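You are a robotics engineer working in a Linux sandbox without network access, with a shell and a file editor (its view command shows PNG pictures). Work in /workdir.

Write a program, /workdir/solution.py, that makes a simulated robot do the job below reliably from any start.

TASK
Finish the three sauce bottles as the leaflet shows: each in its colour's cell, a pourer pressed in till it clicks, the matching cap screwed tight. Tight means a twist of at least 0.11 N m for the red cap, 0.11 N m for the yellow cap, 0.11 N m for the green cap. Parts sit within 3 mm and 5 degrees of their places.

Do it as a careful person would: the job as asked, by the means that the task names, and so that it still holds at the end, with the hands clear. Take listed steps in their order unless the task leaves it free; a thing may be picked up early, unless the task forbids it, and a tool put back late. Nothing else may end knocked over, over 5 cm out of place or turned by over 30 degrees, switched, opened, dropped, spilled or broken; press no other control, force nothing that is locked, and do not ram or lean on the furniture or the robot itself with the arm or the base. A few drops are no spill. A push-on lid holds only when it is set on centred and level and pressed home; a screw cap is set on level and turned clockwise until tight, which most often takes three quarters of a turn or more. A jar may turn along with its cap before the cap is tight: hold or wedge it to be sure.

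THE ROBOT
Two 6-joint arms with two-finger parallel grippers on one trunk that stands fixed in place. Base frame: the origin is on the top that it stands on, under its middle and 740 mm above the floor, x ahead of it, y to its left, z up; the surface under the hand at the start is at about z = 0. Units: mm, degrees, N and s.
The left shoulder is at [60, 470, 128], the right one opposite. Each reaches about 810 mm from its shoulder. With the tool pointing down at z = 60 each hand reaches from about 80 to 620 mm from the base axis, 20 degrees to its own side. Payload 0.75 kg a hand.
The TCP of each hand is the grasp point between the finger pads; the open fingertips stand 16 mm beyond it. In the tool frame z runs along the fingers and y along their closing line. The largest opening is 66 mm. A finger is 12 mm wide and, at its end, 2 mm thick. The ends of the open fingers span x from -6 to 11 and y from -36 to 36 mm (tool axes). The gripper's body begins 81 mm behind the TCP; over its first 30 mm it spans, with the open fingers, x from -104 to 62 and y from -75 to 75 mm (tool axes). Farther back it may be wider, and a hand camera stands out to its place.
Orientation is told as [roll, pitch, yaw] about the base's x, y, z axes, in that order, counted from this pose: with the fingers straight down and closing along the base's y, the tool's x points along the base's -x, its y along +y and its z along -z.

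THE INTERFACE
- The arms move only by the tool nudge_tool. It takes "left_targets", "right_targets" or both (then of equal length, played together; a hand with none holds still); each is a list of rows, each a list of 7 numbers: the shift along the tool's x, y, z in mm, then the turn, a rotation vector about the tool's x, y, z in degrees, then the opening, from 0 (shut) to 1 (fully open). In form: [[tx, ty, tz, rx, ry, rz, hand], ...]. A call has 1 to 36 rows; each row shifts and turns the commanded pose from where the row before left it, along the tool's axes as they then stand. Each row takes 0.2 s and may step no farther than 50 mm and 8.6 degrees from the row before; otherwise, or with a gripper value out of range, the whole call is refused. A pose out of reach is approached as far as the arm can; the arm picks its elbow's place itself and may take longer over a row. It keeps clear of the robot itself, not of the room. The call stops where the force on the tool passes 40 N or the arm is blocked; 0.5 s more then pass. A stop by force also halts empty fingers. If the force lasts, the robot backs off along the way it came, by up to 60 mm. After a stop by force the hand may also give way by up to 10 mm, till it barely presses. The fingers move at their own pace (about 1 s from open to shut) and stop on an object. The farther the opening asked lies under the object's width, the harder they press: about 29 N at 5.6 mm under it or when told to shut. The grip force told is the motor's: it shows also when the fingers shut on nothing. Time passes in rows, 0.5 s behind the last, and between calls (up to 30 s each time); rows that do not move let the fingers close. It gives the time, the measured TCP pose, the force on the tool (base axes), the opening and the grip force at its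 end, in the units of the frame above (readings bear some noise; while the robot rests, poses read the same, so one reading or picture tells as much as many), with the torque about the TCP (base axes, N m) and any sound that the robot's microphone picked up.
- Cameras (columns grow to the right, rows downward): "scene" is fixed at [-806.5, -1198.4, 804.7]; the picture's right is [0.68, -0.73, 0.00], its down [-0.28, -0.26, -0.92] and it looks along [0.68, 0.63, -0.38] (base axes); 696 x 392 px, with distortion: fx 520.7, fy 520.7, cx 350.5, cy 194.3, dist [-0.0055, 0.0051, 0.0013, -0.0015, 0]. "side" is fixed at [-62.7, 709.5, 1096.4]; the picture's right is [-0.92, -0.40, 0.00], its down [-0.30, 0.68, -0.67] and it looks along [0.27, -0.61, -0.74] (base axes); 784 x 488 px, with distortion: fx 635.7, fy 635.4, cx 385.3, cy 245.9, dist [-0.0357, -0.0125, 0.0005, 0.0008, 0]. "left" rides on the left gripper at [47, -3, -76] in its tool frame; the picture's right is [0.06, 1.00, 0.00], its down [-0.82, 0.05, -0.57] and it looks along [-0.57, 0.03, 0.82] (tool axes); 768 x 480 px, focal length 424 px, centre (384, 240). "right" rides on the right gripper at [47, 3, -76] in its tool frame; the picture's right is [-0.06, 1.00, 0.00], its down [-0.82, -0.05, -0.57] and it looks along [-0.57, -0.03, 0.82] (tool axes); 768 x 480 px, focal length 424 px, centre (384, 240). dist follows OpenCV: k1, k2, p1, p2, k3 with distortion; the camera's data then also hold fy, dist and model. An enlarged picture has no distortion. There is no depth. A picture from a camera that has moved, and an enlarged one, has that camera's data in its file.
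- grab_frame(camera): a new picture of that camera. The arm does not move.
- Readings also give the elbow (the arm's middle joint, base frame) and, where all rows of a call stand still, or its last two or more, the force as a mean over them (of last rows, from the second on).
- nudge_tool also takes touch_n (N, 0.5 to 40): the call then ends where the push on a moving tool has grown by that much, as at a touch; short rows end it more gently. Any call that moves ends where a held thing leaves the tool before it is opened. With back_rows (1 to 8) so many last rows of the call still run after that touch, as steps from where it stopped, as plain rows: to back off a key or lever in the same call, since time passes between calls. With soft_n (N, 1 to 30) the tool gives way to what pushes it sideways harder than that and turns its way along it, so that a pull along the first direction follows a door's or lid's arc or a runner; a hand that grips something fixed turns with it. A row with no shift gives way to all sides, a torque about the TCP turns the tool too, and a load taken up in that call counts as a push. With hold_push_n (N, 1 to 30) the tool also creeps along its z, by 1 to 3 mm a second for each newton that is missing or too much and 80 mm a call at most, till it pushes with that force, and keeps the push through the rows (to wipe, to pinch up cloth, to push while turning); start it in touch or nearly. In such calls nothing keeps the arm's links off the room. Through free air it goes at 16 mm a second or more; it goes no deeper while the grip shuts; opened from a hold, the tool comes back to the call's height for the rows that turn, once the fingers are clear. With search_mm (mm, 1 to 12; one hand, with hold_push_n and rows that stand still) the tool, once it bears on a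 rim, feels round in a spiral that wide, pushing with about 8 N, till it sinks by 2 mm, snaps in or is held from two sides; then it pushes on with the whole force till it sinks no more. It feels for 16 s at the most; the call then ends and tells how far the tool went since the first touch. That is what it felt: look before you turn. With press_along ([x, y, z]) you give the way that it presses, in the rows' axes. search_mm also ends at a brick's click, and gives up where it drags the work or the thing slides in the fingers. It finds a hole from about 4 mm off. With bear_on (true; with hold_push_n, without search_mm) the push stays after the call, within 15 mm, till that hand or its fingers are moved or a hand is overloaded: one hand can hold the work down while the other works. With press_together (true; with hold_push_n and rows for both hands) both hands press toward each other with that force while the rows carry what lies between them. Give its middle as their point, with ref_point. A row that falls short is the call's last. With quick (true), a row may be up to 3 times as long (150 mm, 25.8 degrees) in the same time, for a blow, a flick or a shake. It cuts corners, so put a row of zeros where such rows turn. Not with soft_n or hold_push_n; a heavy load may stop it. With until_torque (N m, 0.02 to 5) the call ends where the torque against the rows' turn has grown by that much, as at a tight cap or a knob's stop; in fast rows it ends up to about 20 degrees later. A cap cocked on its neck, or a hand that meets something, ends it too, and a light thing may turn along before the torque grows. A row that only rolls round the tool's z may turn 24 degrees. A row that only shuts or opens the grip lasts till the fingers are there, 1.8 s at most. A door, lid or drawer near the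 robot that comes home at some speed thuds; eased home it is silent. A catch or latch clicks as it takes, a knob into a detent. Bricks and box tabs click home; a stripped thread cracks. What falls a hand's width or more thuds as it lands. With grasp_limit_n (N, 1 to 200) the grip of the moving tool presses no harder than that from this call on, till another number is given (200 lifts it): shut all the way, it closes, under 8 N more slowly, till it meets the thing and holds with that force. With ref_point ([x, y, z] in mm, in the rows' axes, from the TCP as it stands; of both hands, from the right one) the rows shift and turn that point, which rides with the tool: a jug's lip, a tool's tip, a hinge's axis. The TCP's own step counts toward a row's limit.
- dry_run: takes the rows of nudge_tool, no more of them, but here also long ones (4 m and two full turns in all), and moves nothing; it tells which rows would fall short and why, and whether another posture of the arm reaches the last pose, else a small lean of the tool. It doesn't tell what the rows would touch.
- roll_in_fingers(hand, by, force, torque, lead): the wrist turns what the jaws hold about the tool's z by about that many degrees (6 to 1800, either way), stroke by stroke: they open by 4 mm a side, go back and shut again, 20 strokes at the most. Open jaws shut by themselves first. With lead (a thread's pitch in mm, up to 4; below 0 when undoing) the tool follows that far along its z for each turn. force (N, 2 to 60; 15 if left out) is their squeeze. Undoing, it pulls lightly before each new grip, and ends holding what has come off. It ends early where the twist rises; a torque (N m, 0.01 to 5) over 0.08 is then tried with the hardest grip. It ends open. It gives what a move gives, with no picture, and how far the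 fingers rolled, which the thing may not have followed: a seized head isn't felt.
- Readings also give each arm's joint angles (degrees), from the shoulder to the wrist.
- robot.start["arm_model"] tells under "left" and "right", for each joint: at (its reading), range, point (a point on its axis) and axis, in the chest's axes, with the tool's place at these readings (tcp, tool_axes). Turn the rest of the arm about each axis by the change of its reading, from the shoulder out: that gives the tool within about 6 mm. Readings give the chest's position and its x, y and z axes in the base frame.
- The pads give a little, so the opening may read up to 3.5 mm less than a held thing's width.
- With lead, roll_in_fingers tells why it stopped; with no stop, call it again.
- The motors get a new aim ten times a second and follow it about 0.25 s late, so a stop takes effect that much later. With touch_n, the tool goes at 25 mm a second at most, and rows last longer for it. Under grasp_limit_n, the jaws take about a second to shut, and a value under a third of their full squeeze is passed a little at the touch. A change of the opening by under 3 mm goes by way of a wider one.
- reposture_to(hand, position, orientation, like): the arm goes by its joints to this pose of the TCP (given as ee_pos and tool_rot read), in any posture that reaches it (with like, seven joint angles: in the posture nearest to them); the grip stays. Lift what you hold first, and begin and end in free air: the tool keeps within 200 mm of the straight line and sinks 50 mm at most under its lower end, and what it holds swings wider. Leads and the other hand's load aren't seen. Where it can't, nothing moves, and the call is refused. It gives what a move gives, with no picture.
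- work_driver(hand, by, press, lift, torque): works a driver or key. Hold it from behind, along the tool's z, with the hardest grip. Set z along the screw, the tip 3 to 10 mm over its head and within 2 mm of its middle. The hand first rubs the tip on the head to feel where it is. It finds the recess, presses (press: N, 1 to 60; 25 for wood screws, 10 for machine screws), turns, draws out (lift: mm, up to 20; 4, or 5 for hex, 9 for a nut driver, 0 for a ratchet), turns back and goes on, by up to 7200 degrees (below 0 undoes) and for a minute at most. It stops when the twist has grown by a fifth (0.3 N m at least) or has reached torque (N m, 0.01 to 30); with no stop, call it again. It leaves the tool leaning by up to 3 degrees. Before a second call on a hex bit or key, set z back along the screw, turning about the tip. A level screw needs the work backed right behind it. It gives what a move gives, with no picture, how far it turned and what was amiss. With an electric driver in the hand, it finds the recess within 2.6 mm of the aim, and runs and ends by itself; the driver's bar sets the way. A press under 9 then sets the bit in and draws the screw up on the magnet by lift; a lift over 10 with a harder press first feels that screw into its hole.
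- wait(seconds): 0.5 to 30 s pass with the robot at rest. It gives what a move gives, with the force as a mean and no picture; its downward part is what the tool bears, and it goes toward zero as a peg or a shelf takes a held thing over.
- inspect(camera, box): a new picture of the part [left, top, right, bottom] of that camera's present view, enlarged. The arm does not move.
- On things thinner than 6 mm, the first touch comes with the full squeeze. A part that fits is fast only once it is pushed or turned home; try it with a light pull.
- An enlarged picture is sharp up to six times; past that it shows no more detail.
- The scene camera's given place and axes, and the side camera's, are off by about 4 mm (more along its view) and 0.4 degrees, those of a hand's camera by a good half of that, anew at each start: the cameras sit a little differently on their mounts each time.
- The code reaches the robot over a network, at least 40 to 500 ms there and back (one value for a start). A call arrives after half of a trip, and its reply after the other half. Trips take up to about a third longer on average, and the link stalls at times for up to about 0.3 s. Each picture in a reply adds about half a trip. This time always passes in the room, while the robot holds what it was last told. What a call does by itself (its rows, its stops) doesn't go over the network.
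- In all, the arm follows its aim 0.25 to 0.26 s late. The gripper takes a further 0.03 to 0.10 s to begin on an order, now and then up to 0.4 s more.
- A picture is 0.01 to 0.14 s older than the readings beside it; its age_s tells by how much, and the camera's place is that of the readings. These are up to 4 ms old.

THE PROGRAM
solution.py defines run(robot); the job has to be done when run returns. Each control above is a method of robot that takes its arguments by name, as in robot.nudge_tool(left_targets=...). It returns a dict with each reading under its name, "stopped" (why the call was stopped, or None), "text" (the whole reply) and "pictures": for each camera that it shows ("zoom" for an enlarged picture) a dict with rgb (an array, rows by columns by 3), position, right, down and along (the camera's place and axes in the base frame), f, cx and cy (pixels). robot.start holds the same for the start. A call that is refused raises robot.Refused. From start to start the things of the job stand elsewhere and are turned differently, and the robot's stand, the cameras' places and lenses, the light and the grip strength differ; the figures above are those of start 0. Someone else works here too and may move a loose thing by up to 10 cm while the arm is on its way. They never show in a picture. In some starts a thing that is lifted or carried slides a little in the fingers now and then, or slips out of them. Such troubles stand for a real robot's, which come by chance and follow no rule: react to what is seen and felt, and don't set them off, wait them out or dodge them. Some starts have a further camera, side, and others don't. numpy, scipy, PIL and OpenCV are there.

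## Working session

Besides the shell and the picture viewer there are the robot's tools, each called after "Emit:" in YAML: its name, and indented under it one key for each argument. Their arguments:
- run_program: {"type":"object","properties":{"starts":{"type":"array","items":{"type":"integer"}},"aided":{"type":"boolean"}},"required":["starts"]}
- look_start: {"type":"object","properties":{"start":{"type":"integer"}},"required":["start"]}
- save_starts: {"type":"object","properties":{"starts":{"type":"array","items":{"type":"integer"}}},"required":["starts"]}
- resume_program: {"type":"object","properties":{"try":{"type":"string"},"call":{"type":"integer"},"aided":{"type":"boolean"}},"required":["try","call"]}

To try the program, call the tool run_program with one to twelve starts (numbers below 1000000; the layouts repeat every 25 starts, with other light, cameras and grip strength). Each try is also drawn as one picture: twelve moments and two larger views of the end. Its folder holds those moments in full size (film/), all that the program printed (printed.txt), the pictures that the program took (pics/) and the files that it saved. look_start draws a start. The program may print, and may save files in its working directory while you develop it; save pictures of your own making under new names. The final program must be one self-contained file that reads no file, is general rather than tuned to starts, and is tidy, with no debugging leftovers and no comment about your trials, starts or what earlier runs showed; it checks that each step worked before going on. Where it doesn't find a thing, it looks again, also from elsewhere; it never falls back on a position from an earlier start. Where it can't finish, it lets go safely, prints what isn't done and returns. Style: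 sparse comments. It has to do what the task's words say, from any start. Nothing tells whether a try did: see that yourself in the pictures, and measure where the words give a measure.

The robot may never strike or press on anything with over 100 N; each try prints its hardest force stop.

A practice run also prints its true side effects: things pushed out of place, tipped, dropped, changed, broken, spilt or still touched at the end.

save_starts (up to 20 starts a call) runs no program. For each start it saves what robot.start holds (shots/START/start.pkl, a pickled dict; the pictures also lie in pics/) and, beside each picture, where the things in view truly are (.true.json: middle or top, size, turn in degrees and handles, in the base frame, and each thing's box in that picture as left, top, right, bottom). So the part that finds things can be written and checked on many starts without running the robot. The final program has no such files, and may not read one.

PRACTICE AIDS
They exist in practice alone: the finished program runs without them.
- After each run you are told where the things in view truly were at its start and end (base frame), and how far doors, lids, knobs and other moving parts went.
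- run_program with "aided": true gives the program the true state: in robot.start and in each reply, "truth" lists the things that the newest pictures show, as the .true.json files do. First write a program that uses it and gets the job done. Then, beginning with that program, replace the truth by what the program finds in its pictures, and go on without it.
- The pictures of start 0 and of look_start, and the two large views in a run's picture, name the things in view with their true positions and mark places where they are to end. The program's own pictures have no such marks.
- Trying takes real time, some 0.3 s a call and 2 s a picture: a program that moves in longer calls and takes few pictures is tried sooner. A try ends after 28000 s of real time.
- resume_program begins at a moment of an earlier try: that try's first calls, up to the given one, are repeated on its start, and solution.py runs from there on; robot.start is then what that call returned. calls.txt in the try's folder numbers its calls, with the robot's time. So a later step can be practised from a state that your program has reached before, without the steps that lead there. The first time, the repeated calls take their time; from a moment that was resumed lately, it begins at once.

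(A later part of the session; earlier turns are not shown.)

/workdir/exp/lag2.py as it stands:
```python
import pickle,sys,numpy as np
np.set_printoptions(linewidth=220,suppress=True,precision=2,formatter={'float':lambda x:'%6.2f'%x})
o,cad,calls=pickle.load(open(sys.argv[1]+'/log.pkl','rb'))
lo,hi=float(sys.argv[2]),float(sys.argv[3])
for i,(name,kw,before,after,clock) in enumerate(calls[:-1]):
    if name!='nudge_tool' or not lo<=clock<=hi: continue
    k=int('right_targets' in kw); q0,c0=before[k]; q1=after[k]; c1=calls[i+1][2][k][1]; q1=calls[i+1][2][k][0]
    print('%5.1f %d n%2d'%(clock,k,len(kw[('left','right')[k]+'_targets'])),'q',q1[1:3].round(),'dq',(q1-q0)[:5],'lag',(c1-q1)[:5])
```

View /workdir/v/a.png

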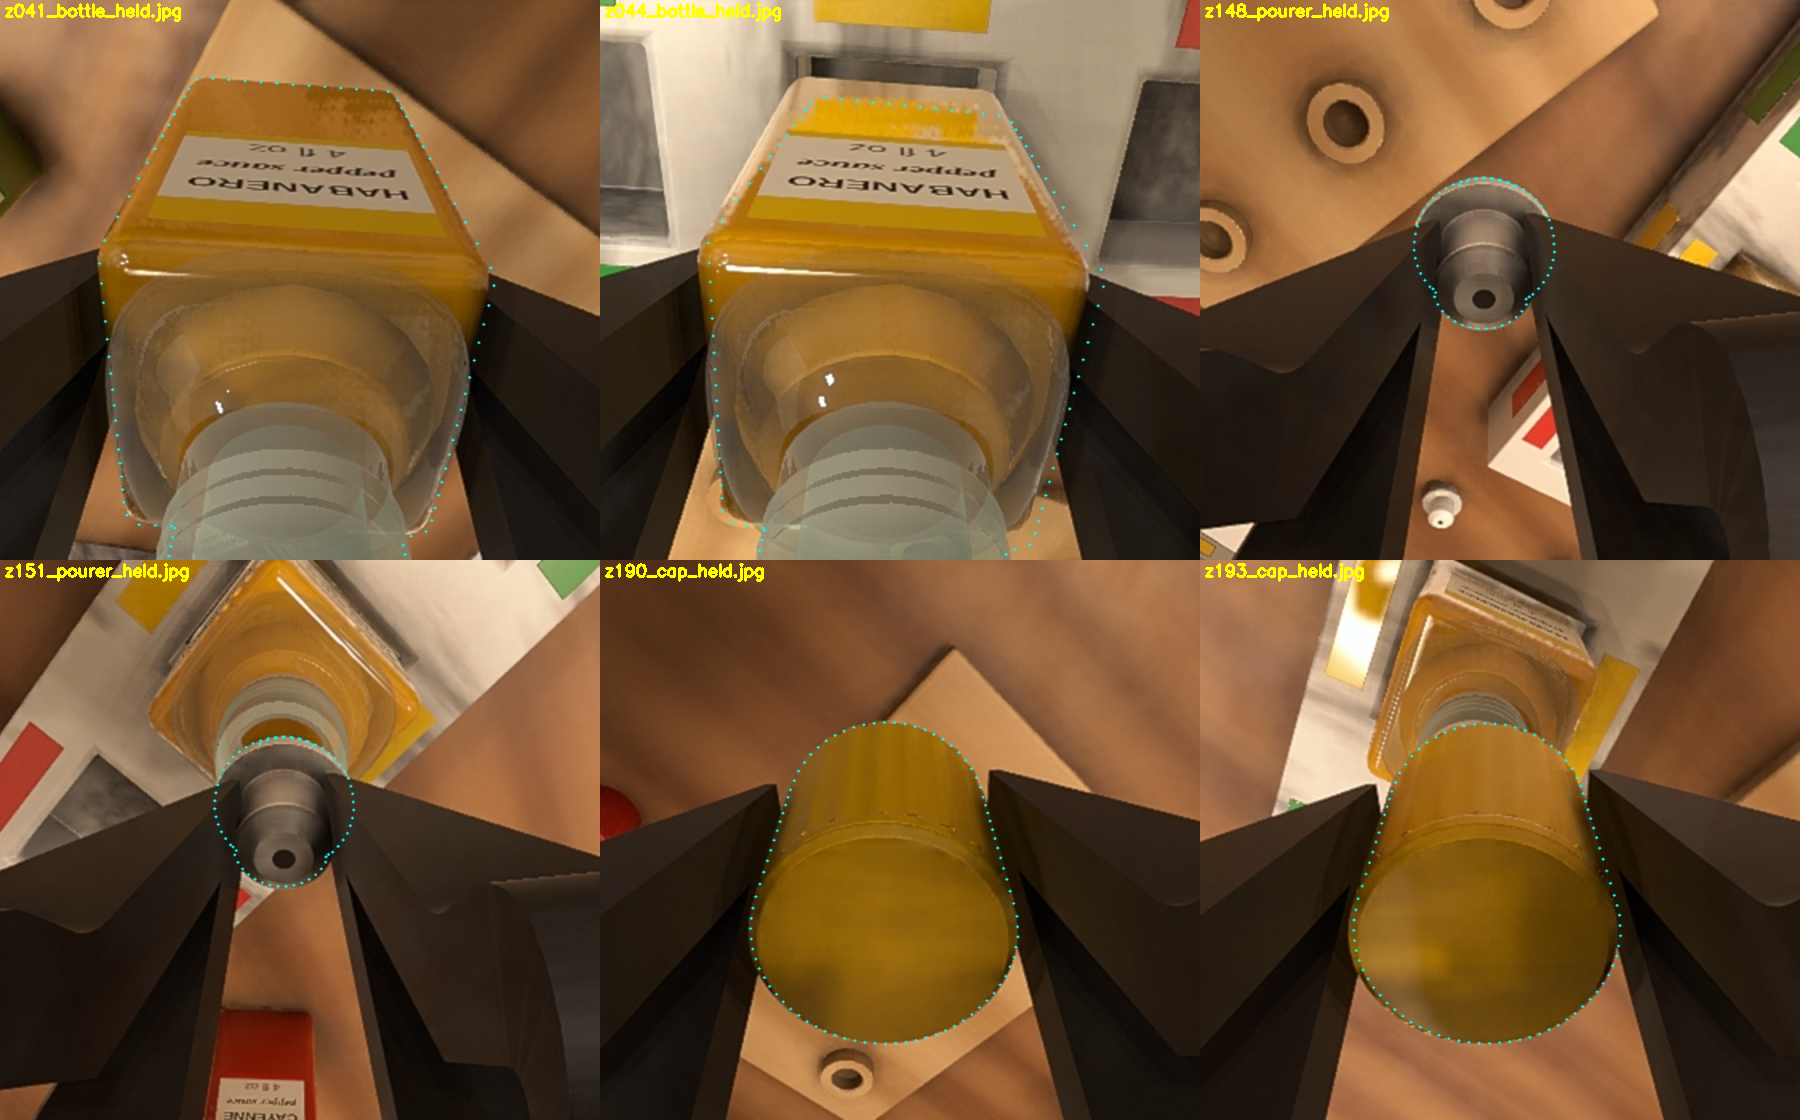

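```bash
cd /workdir; python3 exp/lag2.py runs/008_start4 0 999 | sed -n '40,112p' | cut -c1-150; cat > solution.py <<'E'
import numpy as np
def run(robot):
    f=open('out.txt','w')
    def go(rows,tag,pic=False,**kw):
        r=robot.nudge_tool(right_targets=rows,**kw)
        extra=[l for l in r['text'].split('\n') if not l.startswith(('left','right','clock','chest','stops so'))]
        t=''
        if pic: t=[(x['centre'],x['yaw'],x['tilt']) for x in robot.grab_frame(camera='right')['truth'] if x['name'] in('yellow cap','yellow sauce bottle')]
        print(tag,r['right_ee_pos'],r['right_force'],r['right_ft_torque'],r['right_finger_gap'],r['right_joint angles'][6],extra,t,file=f,flush=True)
        return r
    go([[0,0,0,0,0,0,0]],'start',True)
    for i in range(3): go([[0,0,1.5,0,0,0,0]]*2,'down')
    total=0
    for stroke in range(3):
        for i in range(16):
            r=go([[0,0,.04,0,0,5,0]]*4,'turn %d'%(total+20),i%4==3); total+=20
            if abs(r['right_ft_torque'][2])>.17: break
        else:
            go([[0,0,0,0,0,0,.62]]*2+[[0,0,0,0,0,-20,.62]]*16+[[0,0,0,0,0,0,0]]*2,'regrip',True); continue
        break
    for i in range(12):
        r=go([[0,0,0,0,0,1.5,0]]*2,'tight %d'%(3*i+3),i%4==3)
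        if r['right_finger_gap']<29: break
    go([[0,0,0,0,0,0,.7]]*2+[[0,0,-10,0,0,0,.7]]*6,'off',True)
E
```

```text
 96.0 0 n12 q [-28.00 107.00] dq [ 39.82 -54.07  47.79  14.81   7.14] lag [ -1.81  -0.10   0.12   1.65   0.71]
 97.4 1 n 4 q [-16.00 114.00] dq [  9.97  12.65   6.89  -2.01 -17.04] lag [  0.61   1.23   0.19  -0.56  -0.09]
 98.6 1 n 3 q [-16.00 119.00] dq [ -1.17   0.37   5.45   0.77  -6.67] lag [  0.21   1.12   0.17  -0.24  -0.11]
100.5 1 n 7 q [-15.00 122.00] dq [  0.20   0.53   2.48   0.38  -3.32] lag [  0.49   1.24  -0.07  -0.65   0.16]
102.5 1 n 7 q [-15.00 121.00] dq [ -0.27   0.07  -0.40  -0.52   0.35] lag [  0.61   1.29   0.10  -0.54   0.08]
104.5 1 n 7 q [-15.00 121.00] dq [ -0.04   0.06   0.18   0.23  -0.05] lag [  0.75   1.29   0.08  -0.66   0.05]
106.4 1 n 7 q [-15.00 121.00] dq [  0.35   0.05  -0.11  -0.12   0.17] lag [  0.56   1.23   0.17  -0.66  -0.15]
107.5 1 n 2 q [-15.00 122.00] dq [ -0.37   0.25   0.41   0.00  -0.66] lag [  0.29   1.10   0.30  -0.67  -0.31]
108.5 1 n 2 q [-15.00 122.00] dq [  0.10   0.08   0.66   0.11  -0.85] lag [  0.80   1.07   0.19  -0.81  -0.22]
109.6 1 n 3 q [-14.00 123.00] dq [  0.29   0.34   1.20  -0.34  -1.72] lag [  0.58   1.28   0.16  -0.89  -0.26]
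111.4 1 n 6 q [-13.00 125.00] dq [ -0.11   1.48   1.85  -0.02  -3.23] lag [  0.03   1.10   0.29  -0.31  -0.19]
112.6 1 n 3 q [-14.00 124.00] dq [ -0.48  -1.09  -0.94   0.45   1.81] lag [  0.41  -0.47  -0.80  -0.51   0.59]
114.1 1 n 5 q [-15.00 121.00] dq [  0.65  -1.16  -3.12  -0.31   4.60] lag [  0.58  -0.42  -0.77  -0.74   0.44]
116.9 1 n11 q [-29.00 132.00] dq [ 17.77 -14.14  11.18   0.00   2.61] lag [  0.68  -0.13   0.16  -0.25   0.41]
118.3 1 n 4 q [-27.00 138.00] dq [  0.48   2.51   5.48   0.06  -7.68] lag [  0.29   1.50   0.14  -0.16  -0.14]
120.2 1 n 7 q [-25.00 140.00] dq [ -0.39   1.56   2.20  -0.05  -3.98] lag [  0.28   1.43   0.02  -0.01   0.23]
122.2 1 n 7 q [-25.00 140.00] dq [ -0.01  -0.33  -0.14   0.17   0.50] lag [  0.28   1.68   0.04  -0.04   0.10]
124.2 1 n 7 q [-25.00 140.00] dq [ -0.11   0.34  -0.09   0.08   0.05] lag [  0.39   1.60   0.16  -0.15  -0.08]
126.1 1 n 7 q [-25.00 140.00] dq [  0.25   0.33  -0.03  -0.11  -0.24] lag [  0.25   1.18   0.30  -0.15  -0.03]
126.9 1 n 1 q [-25.00 141.00] dq [ -0.32  -0.03   0.66   0.01  -0.63] lag [  0.01   0.79   0.19  -0.16  -0.06]
127.7 1 n 1 q [-25.00 141.00] dq [  0.28   0.05   0.46   0.02  -0.87] lag [  0.35   1.41   0.03  -0.21   0.06]
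128.8 1 n 3 q [-24.00 142.00] dq [ -0.08   1.13   0.83  -0.05  -1.82] lag [  0.01   1.49   0.22  -0.25  -0.20]
130.6 1 n 6 q [-22.00 144.00] dq [ -0.12   1.99   2.15   0.00  -4.27] lag [  0.09   1.50   0.12  -0.16   0.04]
131.8 1 n 3 q [-22.00 142.00] dq [ -0.03  -0.94  -1.53   0.08   2.92] lag [  0.52  -0.40  -0.51  -0.18   0.33]
133.3 1 n 5 q [-25.00 140.00] dq [  0.56  -2.56  -2.56  -0.17   4.88] lag [  0.14  -0.45  -0.37  -0.22   0.19]
138.5 1 n23 q [ 14.00  83.00] dq [-22.04  39.34 -56.46   0.75  18.04] lag [  0.16   0.87  -0.46  -0.63   0.01]
139.9 1 n 4 q [ 15.00  88.00] dq [  0.69   0.68   4.89  -0.67  -6.44] lag [  0.37   0.87   0.43  -0.92  -0.43]
141.8 1 n 7 q [ 15.00  91.00] dq [ -0.21   0.38   2.39   0.09  -3.08] lag [  0.35   1.22  -0.01  -0.63   0.04]
143.8 1 n 7 q [ 16.00  90.00] dq [ -0.00   0.60  -0.69   0.02   0.69] lag [  0.33   0.97   0.23  -0.70  -0.19]
145.8 1 n 7 q [ 16.00  90.00] dq [  0.12  -0.26   0.25  -0.31  -0.28] lag [  0.19   0.97   0.23  -0.45  -0.12]
147.8 1 n 7 q [ 16.00  90.00] dq [ -0.27   0.17   0.09   0.53   0.03] lag [  0.33   0.81   0.14  -0.73  -0.09]
148.5 1 n 1 q [ 16.00  91.00] dq [ -0.03   0.02   0.16  -0.11  -0.37] lag [  0.49   0.78   0.25  -1.24  -0.21]
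149.5 1 n 2 q [ 16.00  91.00] dq [  0.28   0.13   0.49  -0.43  -0.70] lag [  0.38   0.80   0.23  -0.98  -0.15]
150.8 1 n 4 q [ 16.00  92.00] dq [  0.03   0.36   0.95  -0.02  -1.51] lag [ -0.12   0.99   0.28  -0.36  -0.13]
152.6 1 n 6 q [ 17.00  94.00] dq [ -0.31   1.12   1.73   0.33  -2.56] lag [  0.04   1.01   0.20  -0.42  -0.09]
153.8 1 n 3 q [ 17.00  92.00] dq [  0.29  -0.18  -1.38   0.13   1.96] lag [  0.34  -1.33  -0.39  -0.76   0.12]
155.3 1 n 5 q [ 16.00  90.00] dq [ -0.33  -1.39  -2.12   0.00   3.42] lag [  0.16  -1.54  -0.30  -1.06  -0.08]
161.7 1 n29 q [ 43.00  31.00] dq [ 30.04  27.03 -59.65  -1.15  31.95] lag [  0.26   1.03  -0.87  -0.08   0.41]
163.7 1 n 7 q [ 42.00  35.00] dq [ -0.13  -1.08   4.97   0.77  -3.54] lag [  0.04   0.51   0.84   0.28  -0.54]
165.7 1 n 7 q [ 41.00  37.00] dq [ -0.27  -0.62   1.43   0.28  -0.89] lag [  0.09   0.61   0.28   0.13  -0.15]
167.6 1 n 7 q [ 41.00  37.00] dq [ -0.00  -0.04  -0.19   0.00   0.22] lag [  0.14   0.74  -0.10  -0.02   0.01]
169.6 1 n 7 q [ 42.00  35.00] dq [  0.14   0.62  -1.25  -0.33   0.81] lag [  0.05   0.26   0.78   0.17  -0.63]
170.3 1 n 1 q [ 41.00  38.00] dq [ -0.27  -0.62   2.09   0.33  -1.64] lag [ -0.05  -2.10   0.63   0.02  -0.43]
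171.1 1 n 1 q [ 40.00  39.00] dq [  0.35  -0.78   1.37  -0.35  -1.00] lag [  0.15  -1.68   0.13  -0.12  -0.01]
172.5 1 n 4 q [ 40.00  42.00] dq [ -0.29  -0.45   2.66   0.27  -2.08] lag [ -0.17  -1.40  -0.24   0.16   0.27]
174.2 1 n 6 q [ 40.00  45.00] dq [  0.08  -0.25   3.33   0.00  -2.86] lag [  0.19  -1.50   0.06  -0.10   0.03]
175.2 1 n 2 q [ 40.00  43.00] dq [ -0.03  -0.24  -1.88   0.05   1.80] lag [  0.25  -0.15  -1.18  -0.30   0.64]
176.6 1 n 4 q [ 41.00  37.00] dq [  0.18   1.52  -6.19  -0.33   4.84] lag [  0.14   1.51  -1.70  -0.09   0.94]
178.9 1 n 9 q [ -9.00 118.00] dq [ -5.45 -50.07  81.40  -0.82 -76.35] lag [ -0.23  -0.97   0.48   0.06  -0.52]
180.5 1 n 5 q [ -6.00 124.00] dq [ -0.16   2.68   5.88   0.70  -8.21] lag [  0.15   1.21   0.22  -0.87  -0.46]
182.5 1 n 7 q [ -5.00 126.00] dq [  0.31   1.59   1.35  -0.89  -3.40] lag [  0.27   1.12   0.23  -1.21  -0.12]
184.4 1 n 7 q [ -5.00 126.00] dq [ -0.11  -0.25   0.35  -0.77   0.10] lag [  0.27   1.28  -0.12  -0.77   0.13]
186.4 1 n 7 q [ -5.00 125.00] dq [  0.02   0.27  -0.61   1.09   0.43] lag [  0.26   1.16   0.15  -1.42  -0.06]
188.4 1 n 7 q [ -5.00 125.00] dq [  0.02  -0.12   0.20  -1.49  -0.06] lag [  0.23   1.17   0.22  -0.58  -0.18]
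189.3 1 n 2 q [ -5.00 126.00] dq [  0.04   0.27   0.47  -0.30  -0.74] lag [  0.06   1.21   0.13   0.82  -0.20]
190.1 1 n 1 q [ -5.00 126.00] dq [  0.01   0.03   0.05  -0.07  -0.08] lag [  0.05   1.18   0.08   0.90  -0.11]
190.8 1 n 1 q [ -5.00 126.00] dq [  0.00  -0.03   0.08  -0.03  -0.05] lag [  0.05   1.21   0.00   0.92  -0.06]
191.6 1 n 1 q [ -5.00 126.00] dq [  0.01   0.04  -0.03  -0.00   0.09] lag [  0.03   1.18   0.03   0.93  -0.16]
192.4 1 n 1 q [ -5.00 126.00] dq [  0.00  -0.00   0.05  -0.02  -0.05] lag [  0.03   1.18  -0.02   0.95  -0.11]
193.2 1 n 1 q [ -5.00 125.00] dq [ -0.21   0.00  -0.61   1.84   0.89] lag [ -0.16  -0.04  -0.79   0.37   0.14]
195.2 1 n 7 q [  1.00  97.00] dq [  0.68   5.07 -28.76   1.51  67.70] lag [  0.22   1.45  -0.92  -0.20   0.47]
196.6 1 n 4 q [  2.00 102.00] dq [ -0.00   1.65   5.10  -0.93  -6.11] lag [ -0.05   1.38   0.01  -0.19  -0.05]
198.6 1 n 7 q [  3.00 104.00] dq [ -0.06   0.91   2.00   0.52  -2.84] lag [  0.21   1.16   0.14  -0.02  -0.09]
200.5 1 n 7 q [  3.00 104.00] dq [ -0.06  -0.38   0.21  -0.23  -0.22] lag [  0.26   1.32   0.05   0.04   0.10]
202.5 1 n 7 q [  3.00 104.00] dq [  0.18   0.09  -0.11   0.11   0.31] lag [  0.12   1.38   0.07  -0.02  -0.02]
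204.4 1 n 7 q [  3.00 104.00] dq [ -0.06   0.05   0.14  -0.21  -0.28] lag [  0.04   1.40  -0.06   0.13   0.14]
205.2 1 n 1 q [  3.00 104.00] dq [ -0.33   0.27   0.03   0.34  -0.02] lag [  0.06   1.31   0.17  -0.05  -0.24]
206.2 1 n 2 q [  3.00 105.00] dq [  0.45   0.14   0.73  -0.35  -1.15] lag [  0.17   1.26   0.06  -0.22  -0.02]
207.3 1 n 3 q [  4.00 106.00] dq [ -0.50   0.52   0.72   0.43  -1.06] lag [  0.03   1.23   0.35  -0.16  -0.40]
209.1 1 n 6 q [  5.00 108.00] dq [  0.58   1.09   2.15  -0.55  -3.32] lag [  0.18   1.12   0.26  -0.22  -0.25]
210.2 1 n 3 q [  4.00 107.00] dq [ -0.42  -0.77  -1.12   0.11   1.78] lag [ -0.13  -0.90  -0.72   0.29   0.42]
211.8 1 n 5 q [  3.00 104.00] dq [  0.22  -1.15  -2.82   0.66   4.14] lag [  0.19  -0.99  -0.55  -0.20   0.22]
213.8 1 n 7 q [-28.00 107.00] dq [-29.83 -30.60   2.81  -0.11  27.14] lag [  0.81  -0.10  -0.10  -0.86   0.46]
```

Emit:
resume_program:
  try: "008_start4"
  call: 204
  aided: true

```text
start 4: the program ran to its end; ended at 387 s after 66 calls; force stops 0; side effects: none; picture: runs/009_start4/film.png
truly, at the start (base frame, mm): marble caddy middle [261.0, -10.0, 23.0], turned -159.0 degrees; red sauce bottle middle [347.0, 141.0, 56.0], turned -119.0 degrees; yellow sauce bottle middle [249.0, 340.0, 66.0], turned -62.0 degrees; green sauce bottle middle [158.0, 241.0, 56.0], turned -30.0 degrees; white pourer middle [441.0, 22.0, 12.0], turned 136.0 degrees; red cap middle [382.0, -323.0, 18.0], turned -7.0 degrees; white pourer middle [427.0, 116.0, 12.0], turned -168.0 degrees; yellow cap middle [239.0, -286.0, 18.0], turned -90.0 degrees; white pourer middle [283.0, -142.0, 22.0], turned 72.0 degrees; green cap middle [515.0, -191.0, 18.0], turned 139.0 degrees; cap board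 middle [340.0, -190.0, 10.0], turned -90.0 degrees; pepper sauce leaflet middle [594.0, 84.0, 133.0], turned -85.0 degrees; bottle board middle [339.0, 304.0, 5.0], turned -91.0 degrees
truly, at the end (base frame, mm): marble caddy middle [261.0, -10.0, 23.0], turned -160.0 degrees; red sauce bottle middle [347.0, 141.0, 56.0], turned -119.0 degrees; yellow sauce bottle middle [261.0, -10.0, 68.0], turned -70.0 degrees; green sauce bottle middle [158.0, 241.0, 56.0], turned -30.0 degrees; white pourer middle [441.0, 22.0, 12.0], turned 136.0 degrees; red cap middle [382.0, -323.0, 18.0], turned -7.0 degrees; white pourer middle [427.0, 116.0, 12.0], turned -168.0 degrees; yellow cap middle [261.0, -10.0, 126.0], turned 89.0 degrees; white pourer middle [261.0, -10.0, 127.0], turned 82.0 degrees; green cap middle [515.0, -191.0, 18.0], turned 139.0 degrees; cap board middle [340.0, -190.0, 10.0], turned -90.0 degrees; bottle board middle [339.0, 304.0, 5.0], turned -91.0 degrees; red napkin middle [351.0, 610.0, 13.0]; pepper sauce leaflet middle [594.0, 84.0, 133.0], turned -85.0 degrees
truly, parts that move: white praline box right lid wing turns from 90 (shut) to 0 (open) degrees: 0 at the start, 0 to 0 on the way, 0 at the end; white praline box lid flap turns from 90 (shut) to 0 (open) degrees: 0 at the start, 0 to 0 on the way, 0 at the end
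```

```bash
cd /workdir; cat runs/009_start4/out.txt; ls runs; cat solution.py | tail -80
```

```text
start [258.9, -2.8, 137.3] [5.5, 15.4, 3.4] [-0.29, 0.23, 0.01] 30.8 -158.0 [] [([261.0, -10.0, 68.0], -68.0, 0), ([262.0, -9.0, 135.0], 91.0, 0)]
down [258.8, -2.9, 135.0] [6.6, 18.0, 6.0] [-0.38, 0.16, 0.02] 30.8 -158.0 [] 
down [258.8, -3.0, 135.0] [6.6, 17.5, 8.7] [-0.49, 0.21, 0.02] 30.8 -158.0 [] 
down [258.9, -3.0, 135.0] [6.9, 15.4, 10.3] [-0.49, 0.2, -0.01] 30.8 -158.0 [] 
turn 20 [259.0, -3.1, 134.9] [2.0, 5.7, 1.6] [-0.08, 0.01, 0.07] 30.8 -138.1 [] 
turn 40 [259.2, -3.4, 134.7] [4.4, 9.3, 5.9] [-0.32, -0.08, 0.06] 30.8 -118.4 [] 
turn 60 [258.9, -3.5, 134.4] [3.9, 10.4, 5.5] [-0.34, -0.09, 0.04] 30.7 -98.3 [] 
turn 80 [258.7, -3.3, 134.1] [1.3, 2.1, 0.2] [0.2, -0.03, 0.07] 30.7 -78.1 [] [([262.0, -9.0, 68.0], -70.0, 0), ([262.0, -9.0, 132.0], 11.0, 0)]
turn 100 [258.6, -3.4, 134.0] [-0.3, 0.2, -0.7] [0.23, -0.02, 0.04] 30.7 -57.9 [] 
turn 120 [258.7, -3.4, 133.9] [3.2, 8.1, 6.0] [-0.4, 0.18, 0.06] 30.7 -38.0 [] 
turn 140 [258.7, -3.3, 133.8] [-2.7, -4.8, -3.6] [0.3, 0.0, 0.06] 30.7 -18.1 [] 
turn 160 [258.9, -3.3, 133.7] [4.8, 10.0, 6.3] [-0.42, 0.24, 0.06] 30.7 2.0 [] [([262.0, -9.0, 68.0], -71.0, 1), ([263.0, -9.0, 131.0], -70.0, 1)]
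turn 180 [259.3, -3.7, 133.8] [-2.2, -7.6, -4.8] [0.32, -0.1, 0.08] 30.7 21.9 [] 
turn 200 [259.7, -4.2, 133.8] [-3.6, -6.5, -2.9] [0.02, -0.27, 0.05] 30.7 41.6 [] 
turn 220 [259.9, -4.3, 133.5] [-3.3, -5.5, -3.4] [0.07, -0.21, 0.05] 30.5 61.5 [] 
turn 240 [259.9, -4.3, 133.3] [4.1, 9.7, 5.1] [-0.67, 0.16, 0.06] 30.5 81.9 [] [([262.0, -10.0, 69.0], -70.0, 2), ([264.0, -11.0, 131.0], -150.0, 2)]
turn 260 [259.5, -4.6, 133.0] [2.8, 5.6, 2.5] [-0.45, 0.11, 0.05] 30.5 101.9 [] 
turn 280 [258.8, -4.2, 132.9] [2.7, 10.2, 4.4] [-0.57, 0.15, 0.04] 30.5 121.8 [] 
turn 300 [258.5, -3.4, 132.5] [3.8, 11.3, 5.6] [-0.5, 0.18, 0.04] 30.5 141.8 [] 
turn 320 [258.4, -3.9, 132.4] [2.2, 4.4, 0.0] [-0.2, 0.21, 0.04] 30.5 162.0 [] [([261.0, -10.0, 68.0], -71.0, 0), ([262.0, -10.0, 130.0], 130.0, 0)]
regrip [258.8, -3.1, 133.2] [0.2, 2.2, 0.3] [0.08, -0.14, -0.05] 30.2 -157.6 [] [([261.0, -10.0, 68.0], -71.0, 0), ([261.0, -10.0, 129.0], 130.0, 0)]
turn 340 [259.6, -3.6, 132.9] [0.8, 3.1, 0.3] [0.07, -0.21, 0.0] 30.2 -138.2 [] 
turn 360 [260.0, -4.3, 132.9] [0.0, 0.8, 0.2] [0.09, -0.26, 0.08] 29.7 -118.3 [] 
turn 380 [260.1, -4.5, 132.8] [0.6, 0.4, 0.4] [-0.04, 0.05, 0.06] 29.7 -98.2 [] 
turn 400 [259.9, -4.9, 133.1] [3.2, 7.5, 2.2] [-0.51, 0.14, 0.07] 29.7 -78.0 [] [([262.0, -9.0, 69.0], -69.0, 1), ([262.0, -10.0, 129.0], 51.0, 1)]
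turn 420 [259.1, -4.7, 132.7] [3.5, 9.1, 2.3] [-0.53, 0.16, 0.04] 29.7 -58.2 [] 
turn 440 [258.6, -4.6, 132.2] [2.7, 6.6, 1.3] [-0.27, 0.17, 0.04] 29.7 -38.0 [] 
turn 460 [258.3, -4.5, 132.1] [-2.4, -4.7, 0.1] [0.0, 0.14, 0.01] 29.7 -18.0 [] 
turn 480 [257.8, -4.4, 132.2] [-3.0, -4.5, 0.1] [0.01, 0.14, 0.06] 29.7 2.1 [] [([262.0, -9.0, 69.0], -70.0, 0), ([262.0, -9.0, 128.0], -29.0, 0)]
turn 500 [257.6, -4.2, 132.2] [-1.4, -1.5, 0.7] [-0.25, 0.05, 0.07] 29.7 21.7 [] 
turn 520 [257.7, -4.0, 132.2] [-0.1, -1.5, -0.5] [-0.22, 0.23, 0.06] 29.7 42.1 [] 
turn 540 [257.9, -4.1, 132.0] [4.5, 11.7, 3.3] [-0.43, 0.12, 0.06] 29.7 61.6 [] 
turn 560 [258.0, -4.3, 131.8] [3.5, 9.0, 2.3] [-0.51, 0.11, 0.05] 29.7 81.8 [] [([262.0, -10.0, 69.0], -69.0, 1), ([263.0, -11.0, 128.0], -108.0, 1)]
turn 580 [258.0, -4.4, 131.7] [-2.3, -4.9, -0.2] [0.03, 0.16, 0.08] 29.7 102.0 [] 
turn 600 [257.9, -4.4, 131.6] [-0.3, -1.2, 0.4] [-0.27, 0.06, 0.04] 29.7 121.8 [] 
turn 620 [257.8, -4.4, 131.6] [-3.8, -9.6, -0.8] [0.22, 0.07, 0.08] 29.6 141.9 [] 
turn 640 [257.6, -4.2, 131.7] [-2.1, -4.3, -0.1] [-0.08, 0.13, 0.07] 29.6 162.1 [] [([261.0, -10.0, 69.0], -70.0, 2), ([261.0, -12.0, 128.0], 172.0, 2)]
regrip [259.0, -3.6, 133.5] [-1.2, -1.2, 0.2] [0.19, -0.06, -0.01] 29.7 -157.6 [] [([262.0, -9.0, 68.0], -69.0, 1), ([262.0, -10.0, 127.0], 172.0, 1)]
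turn 660 [259.2, -3.8, 133.3] [2.2, 6.2, 1.7] [-0.15, -0.14, 0.06] 29.7 -138.2 [] 
turn 680 [259.3, -4.6, 133.2] [-5.3, -13.1, -1.4] [0.35, -0.05, 0.03] 29.7 -117.9 [] 
turn 700 [259.1, -4.8, 133.0] [3.8, 9.5, 4.5] [-0.66, 0.07, 0.08] 29.7 -98.3 [] 
turn 720 [258.8, -4.7, 132.9] [-0.7, -1.2, 0.1] [-0.35, 0.09, 0.25] 29.7 -78.9 [] [([261.0, -10.0, 68.0], -71.0, 1), ([262.0, -10.0, 126.0], 93.0, 1)]
tight 3 [258.6, -4.4, 132.9] [-0.3, -0.5, -0.2] [-0.5, 0.11, 0.23] 29.7 -75.8 [] 
tight 6 [258.4, -4.2, 132.9] [1.2, 2.2, -0.2] [-0.59, 0.09, 0.33] 29.7 -73.4 [] 
tight 9 [258.9, -4.3, 132.9] [1.2, 2.3, 2.4] [-0.39, 0.05, 0.47] 30.3 -70.4 [] 
tight 12 [259.6, -5.0, 132.6] [5.4, 9.9, 4.9] [-0.41, 0.16, 0.38] 30.4 -67.3 [] [([261.0, -10.0, 68.0], -72.0, 0), ([261.0, -9.0, 126.0], 87.0, 0)]
tight 15 [260.1, -5.3, 132.7] [4.0, 7.2, 6.3] [-0.29, -0.02, 0.24] 30.0 -63.7 [] 
tight 18 [260.4, -5.3, 133.0] [3.2, 5.3, 6.2] [-0.1, -0.05, 0.38] 29.6 -61.1 [] 
tight 21 [260.6, -5.5, 133.1] [3.2, 4.5, 5.3] [-0.14, 0.02, 0.32] 29.4 -57.9 [] 
tight 24 [260.7, -5.7, 133.3] [2.9, 3.8, 5.5] [-0.06, 0.06, 0.38] 28.9 -55.5 [] [([261.0, -8.0, 69.0], -71.0, 2), ([261.0, -7.0, 126.0], 88.0, 2)]
off [258.2, -6.8, 187.3] [-3.3, -7.5, -7.8] [0.31, -0.09, 0.06] 46.4 -53.8 [] [([261.0, -10.0, 68.0], -70.0, 0), ([261.0, -10.0, 126.0], 89.0, 0)]
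003_start0
004_start11
004_start21
004_start3
005_start0
006_start4
007_start4
008_start4
009_start4
import numpy as np
def run(robot):
    f=open('out.txt','w')
    def go(rows,tag,pic=False,**kw):
        r=robot.nudge_tool(right_targets=rows,**kw)
        extra=[l for l in r['text'].split('\n') if not l.startswith(('left','right','clock','chest','stops so'))]
        t=''
        if pic: t=[(x['centre'],x['yaw'],x['tilt']) for x in robot.grab_frame(camera='right')['truth'] if x['name'] in('yellow cap','yellow sauce bottle')]
        print(tag,r['right_ee_pos'],r['right_force'],r['right_ft_torque'],r['right_finger_gap'],r['right_joint angles'][6],extra,t,file=f,flush=True)
        return r
    go([[0,0,0,0,0,0,0]],'start',True)
    for i in range(3): go([[0,0,1.5,0,0,0,0]]*2,'down')
    total=0
    for stroke in range(3):
        for i in range(16):
            r=go([[0,0,.04,0,0,5,0]]*4,'turn %d'%(total+20),i%4==3); total+=20
            if abs(r['right_ft_torque'][2])>.17: break
        else:
            go([[0,0,0,0,0,0,.62]]*2+[[0,0,0,0,0,-20,.62]]*16+[[0,0,0,0,0,0,0]]*2,'regrip',True); continue
        break
    for i in range(12):
        r=go([[0,0,0,0,0,1.5,0]]*2,'tight %d'%(3*i+3),i%4==3)
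        if r['right_finger_gap']<29: break
    go([[0,0,0,0,0,0,.7]]*2+[[0,0,-10,0,0,0,.7]]*6,'off',True)
```

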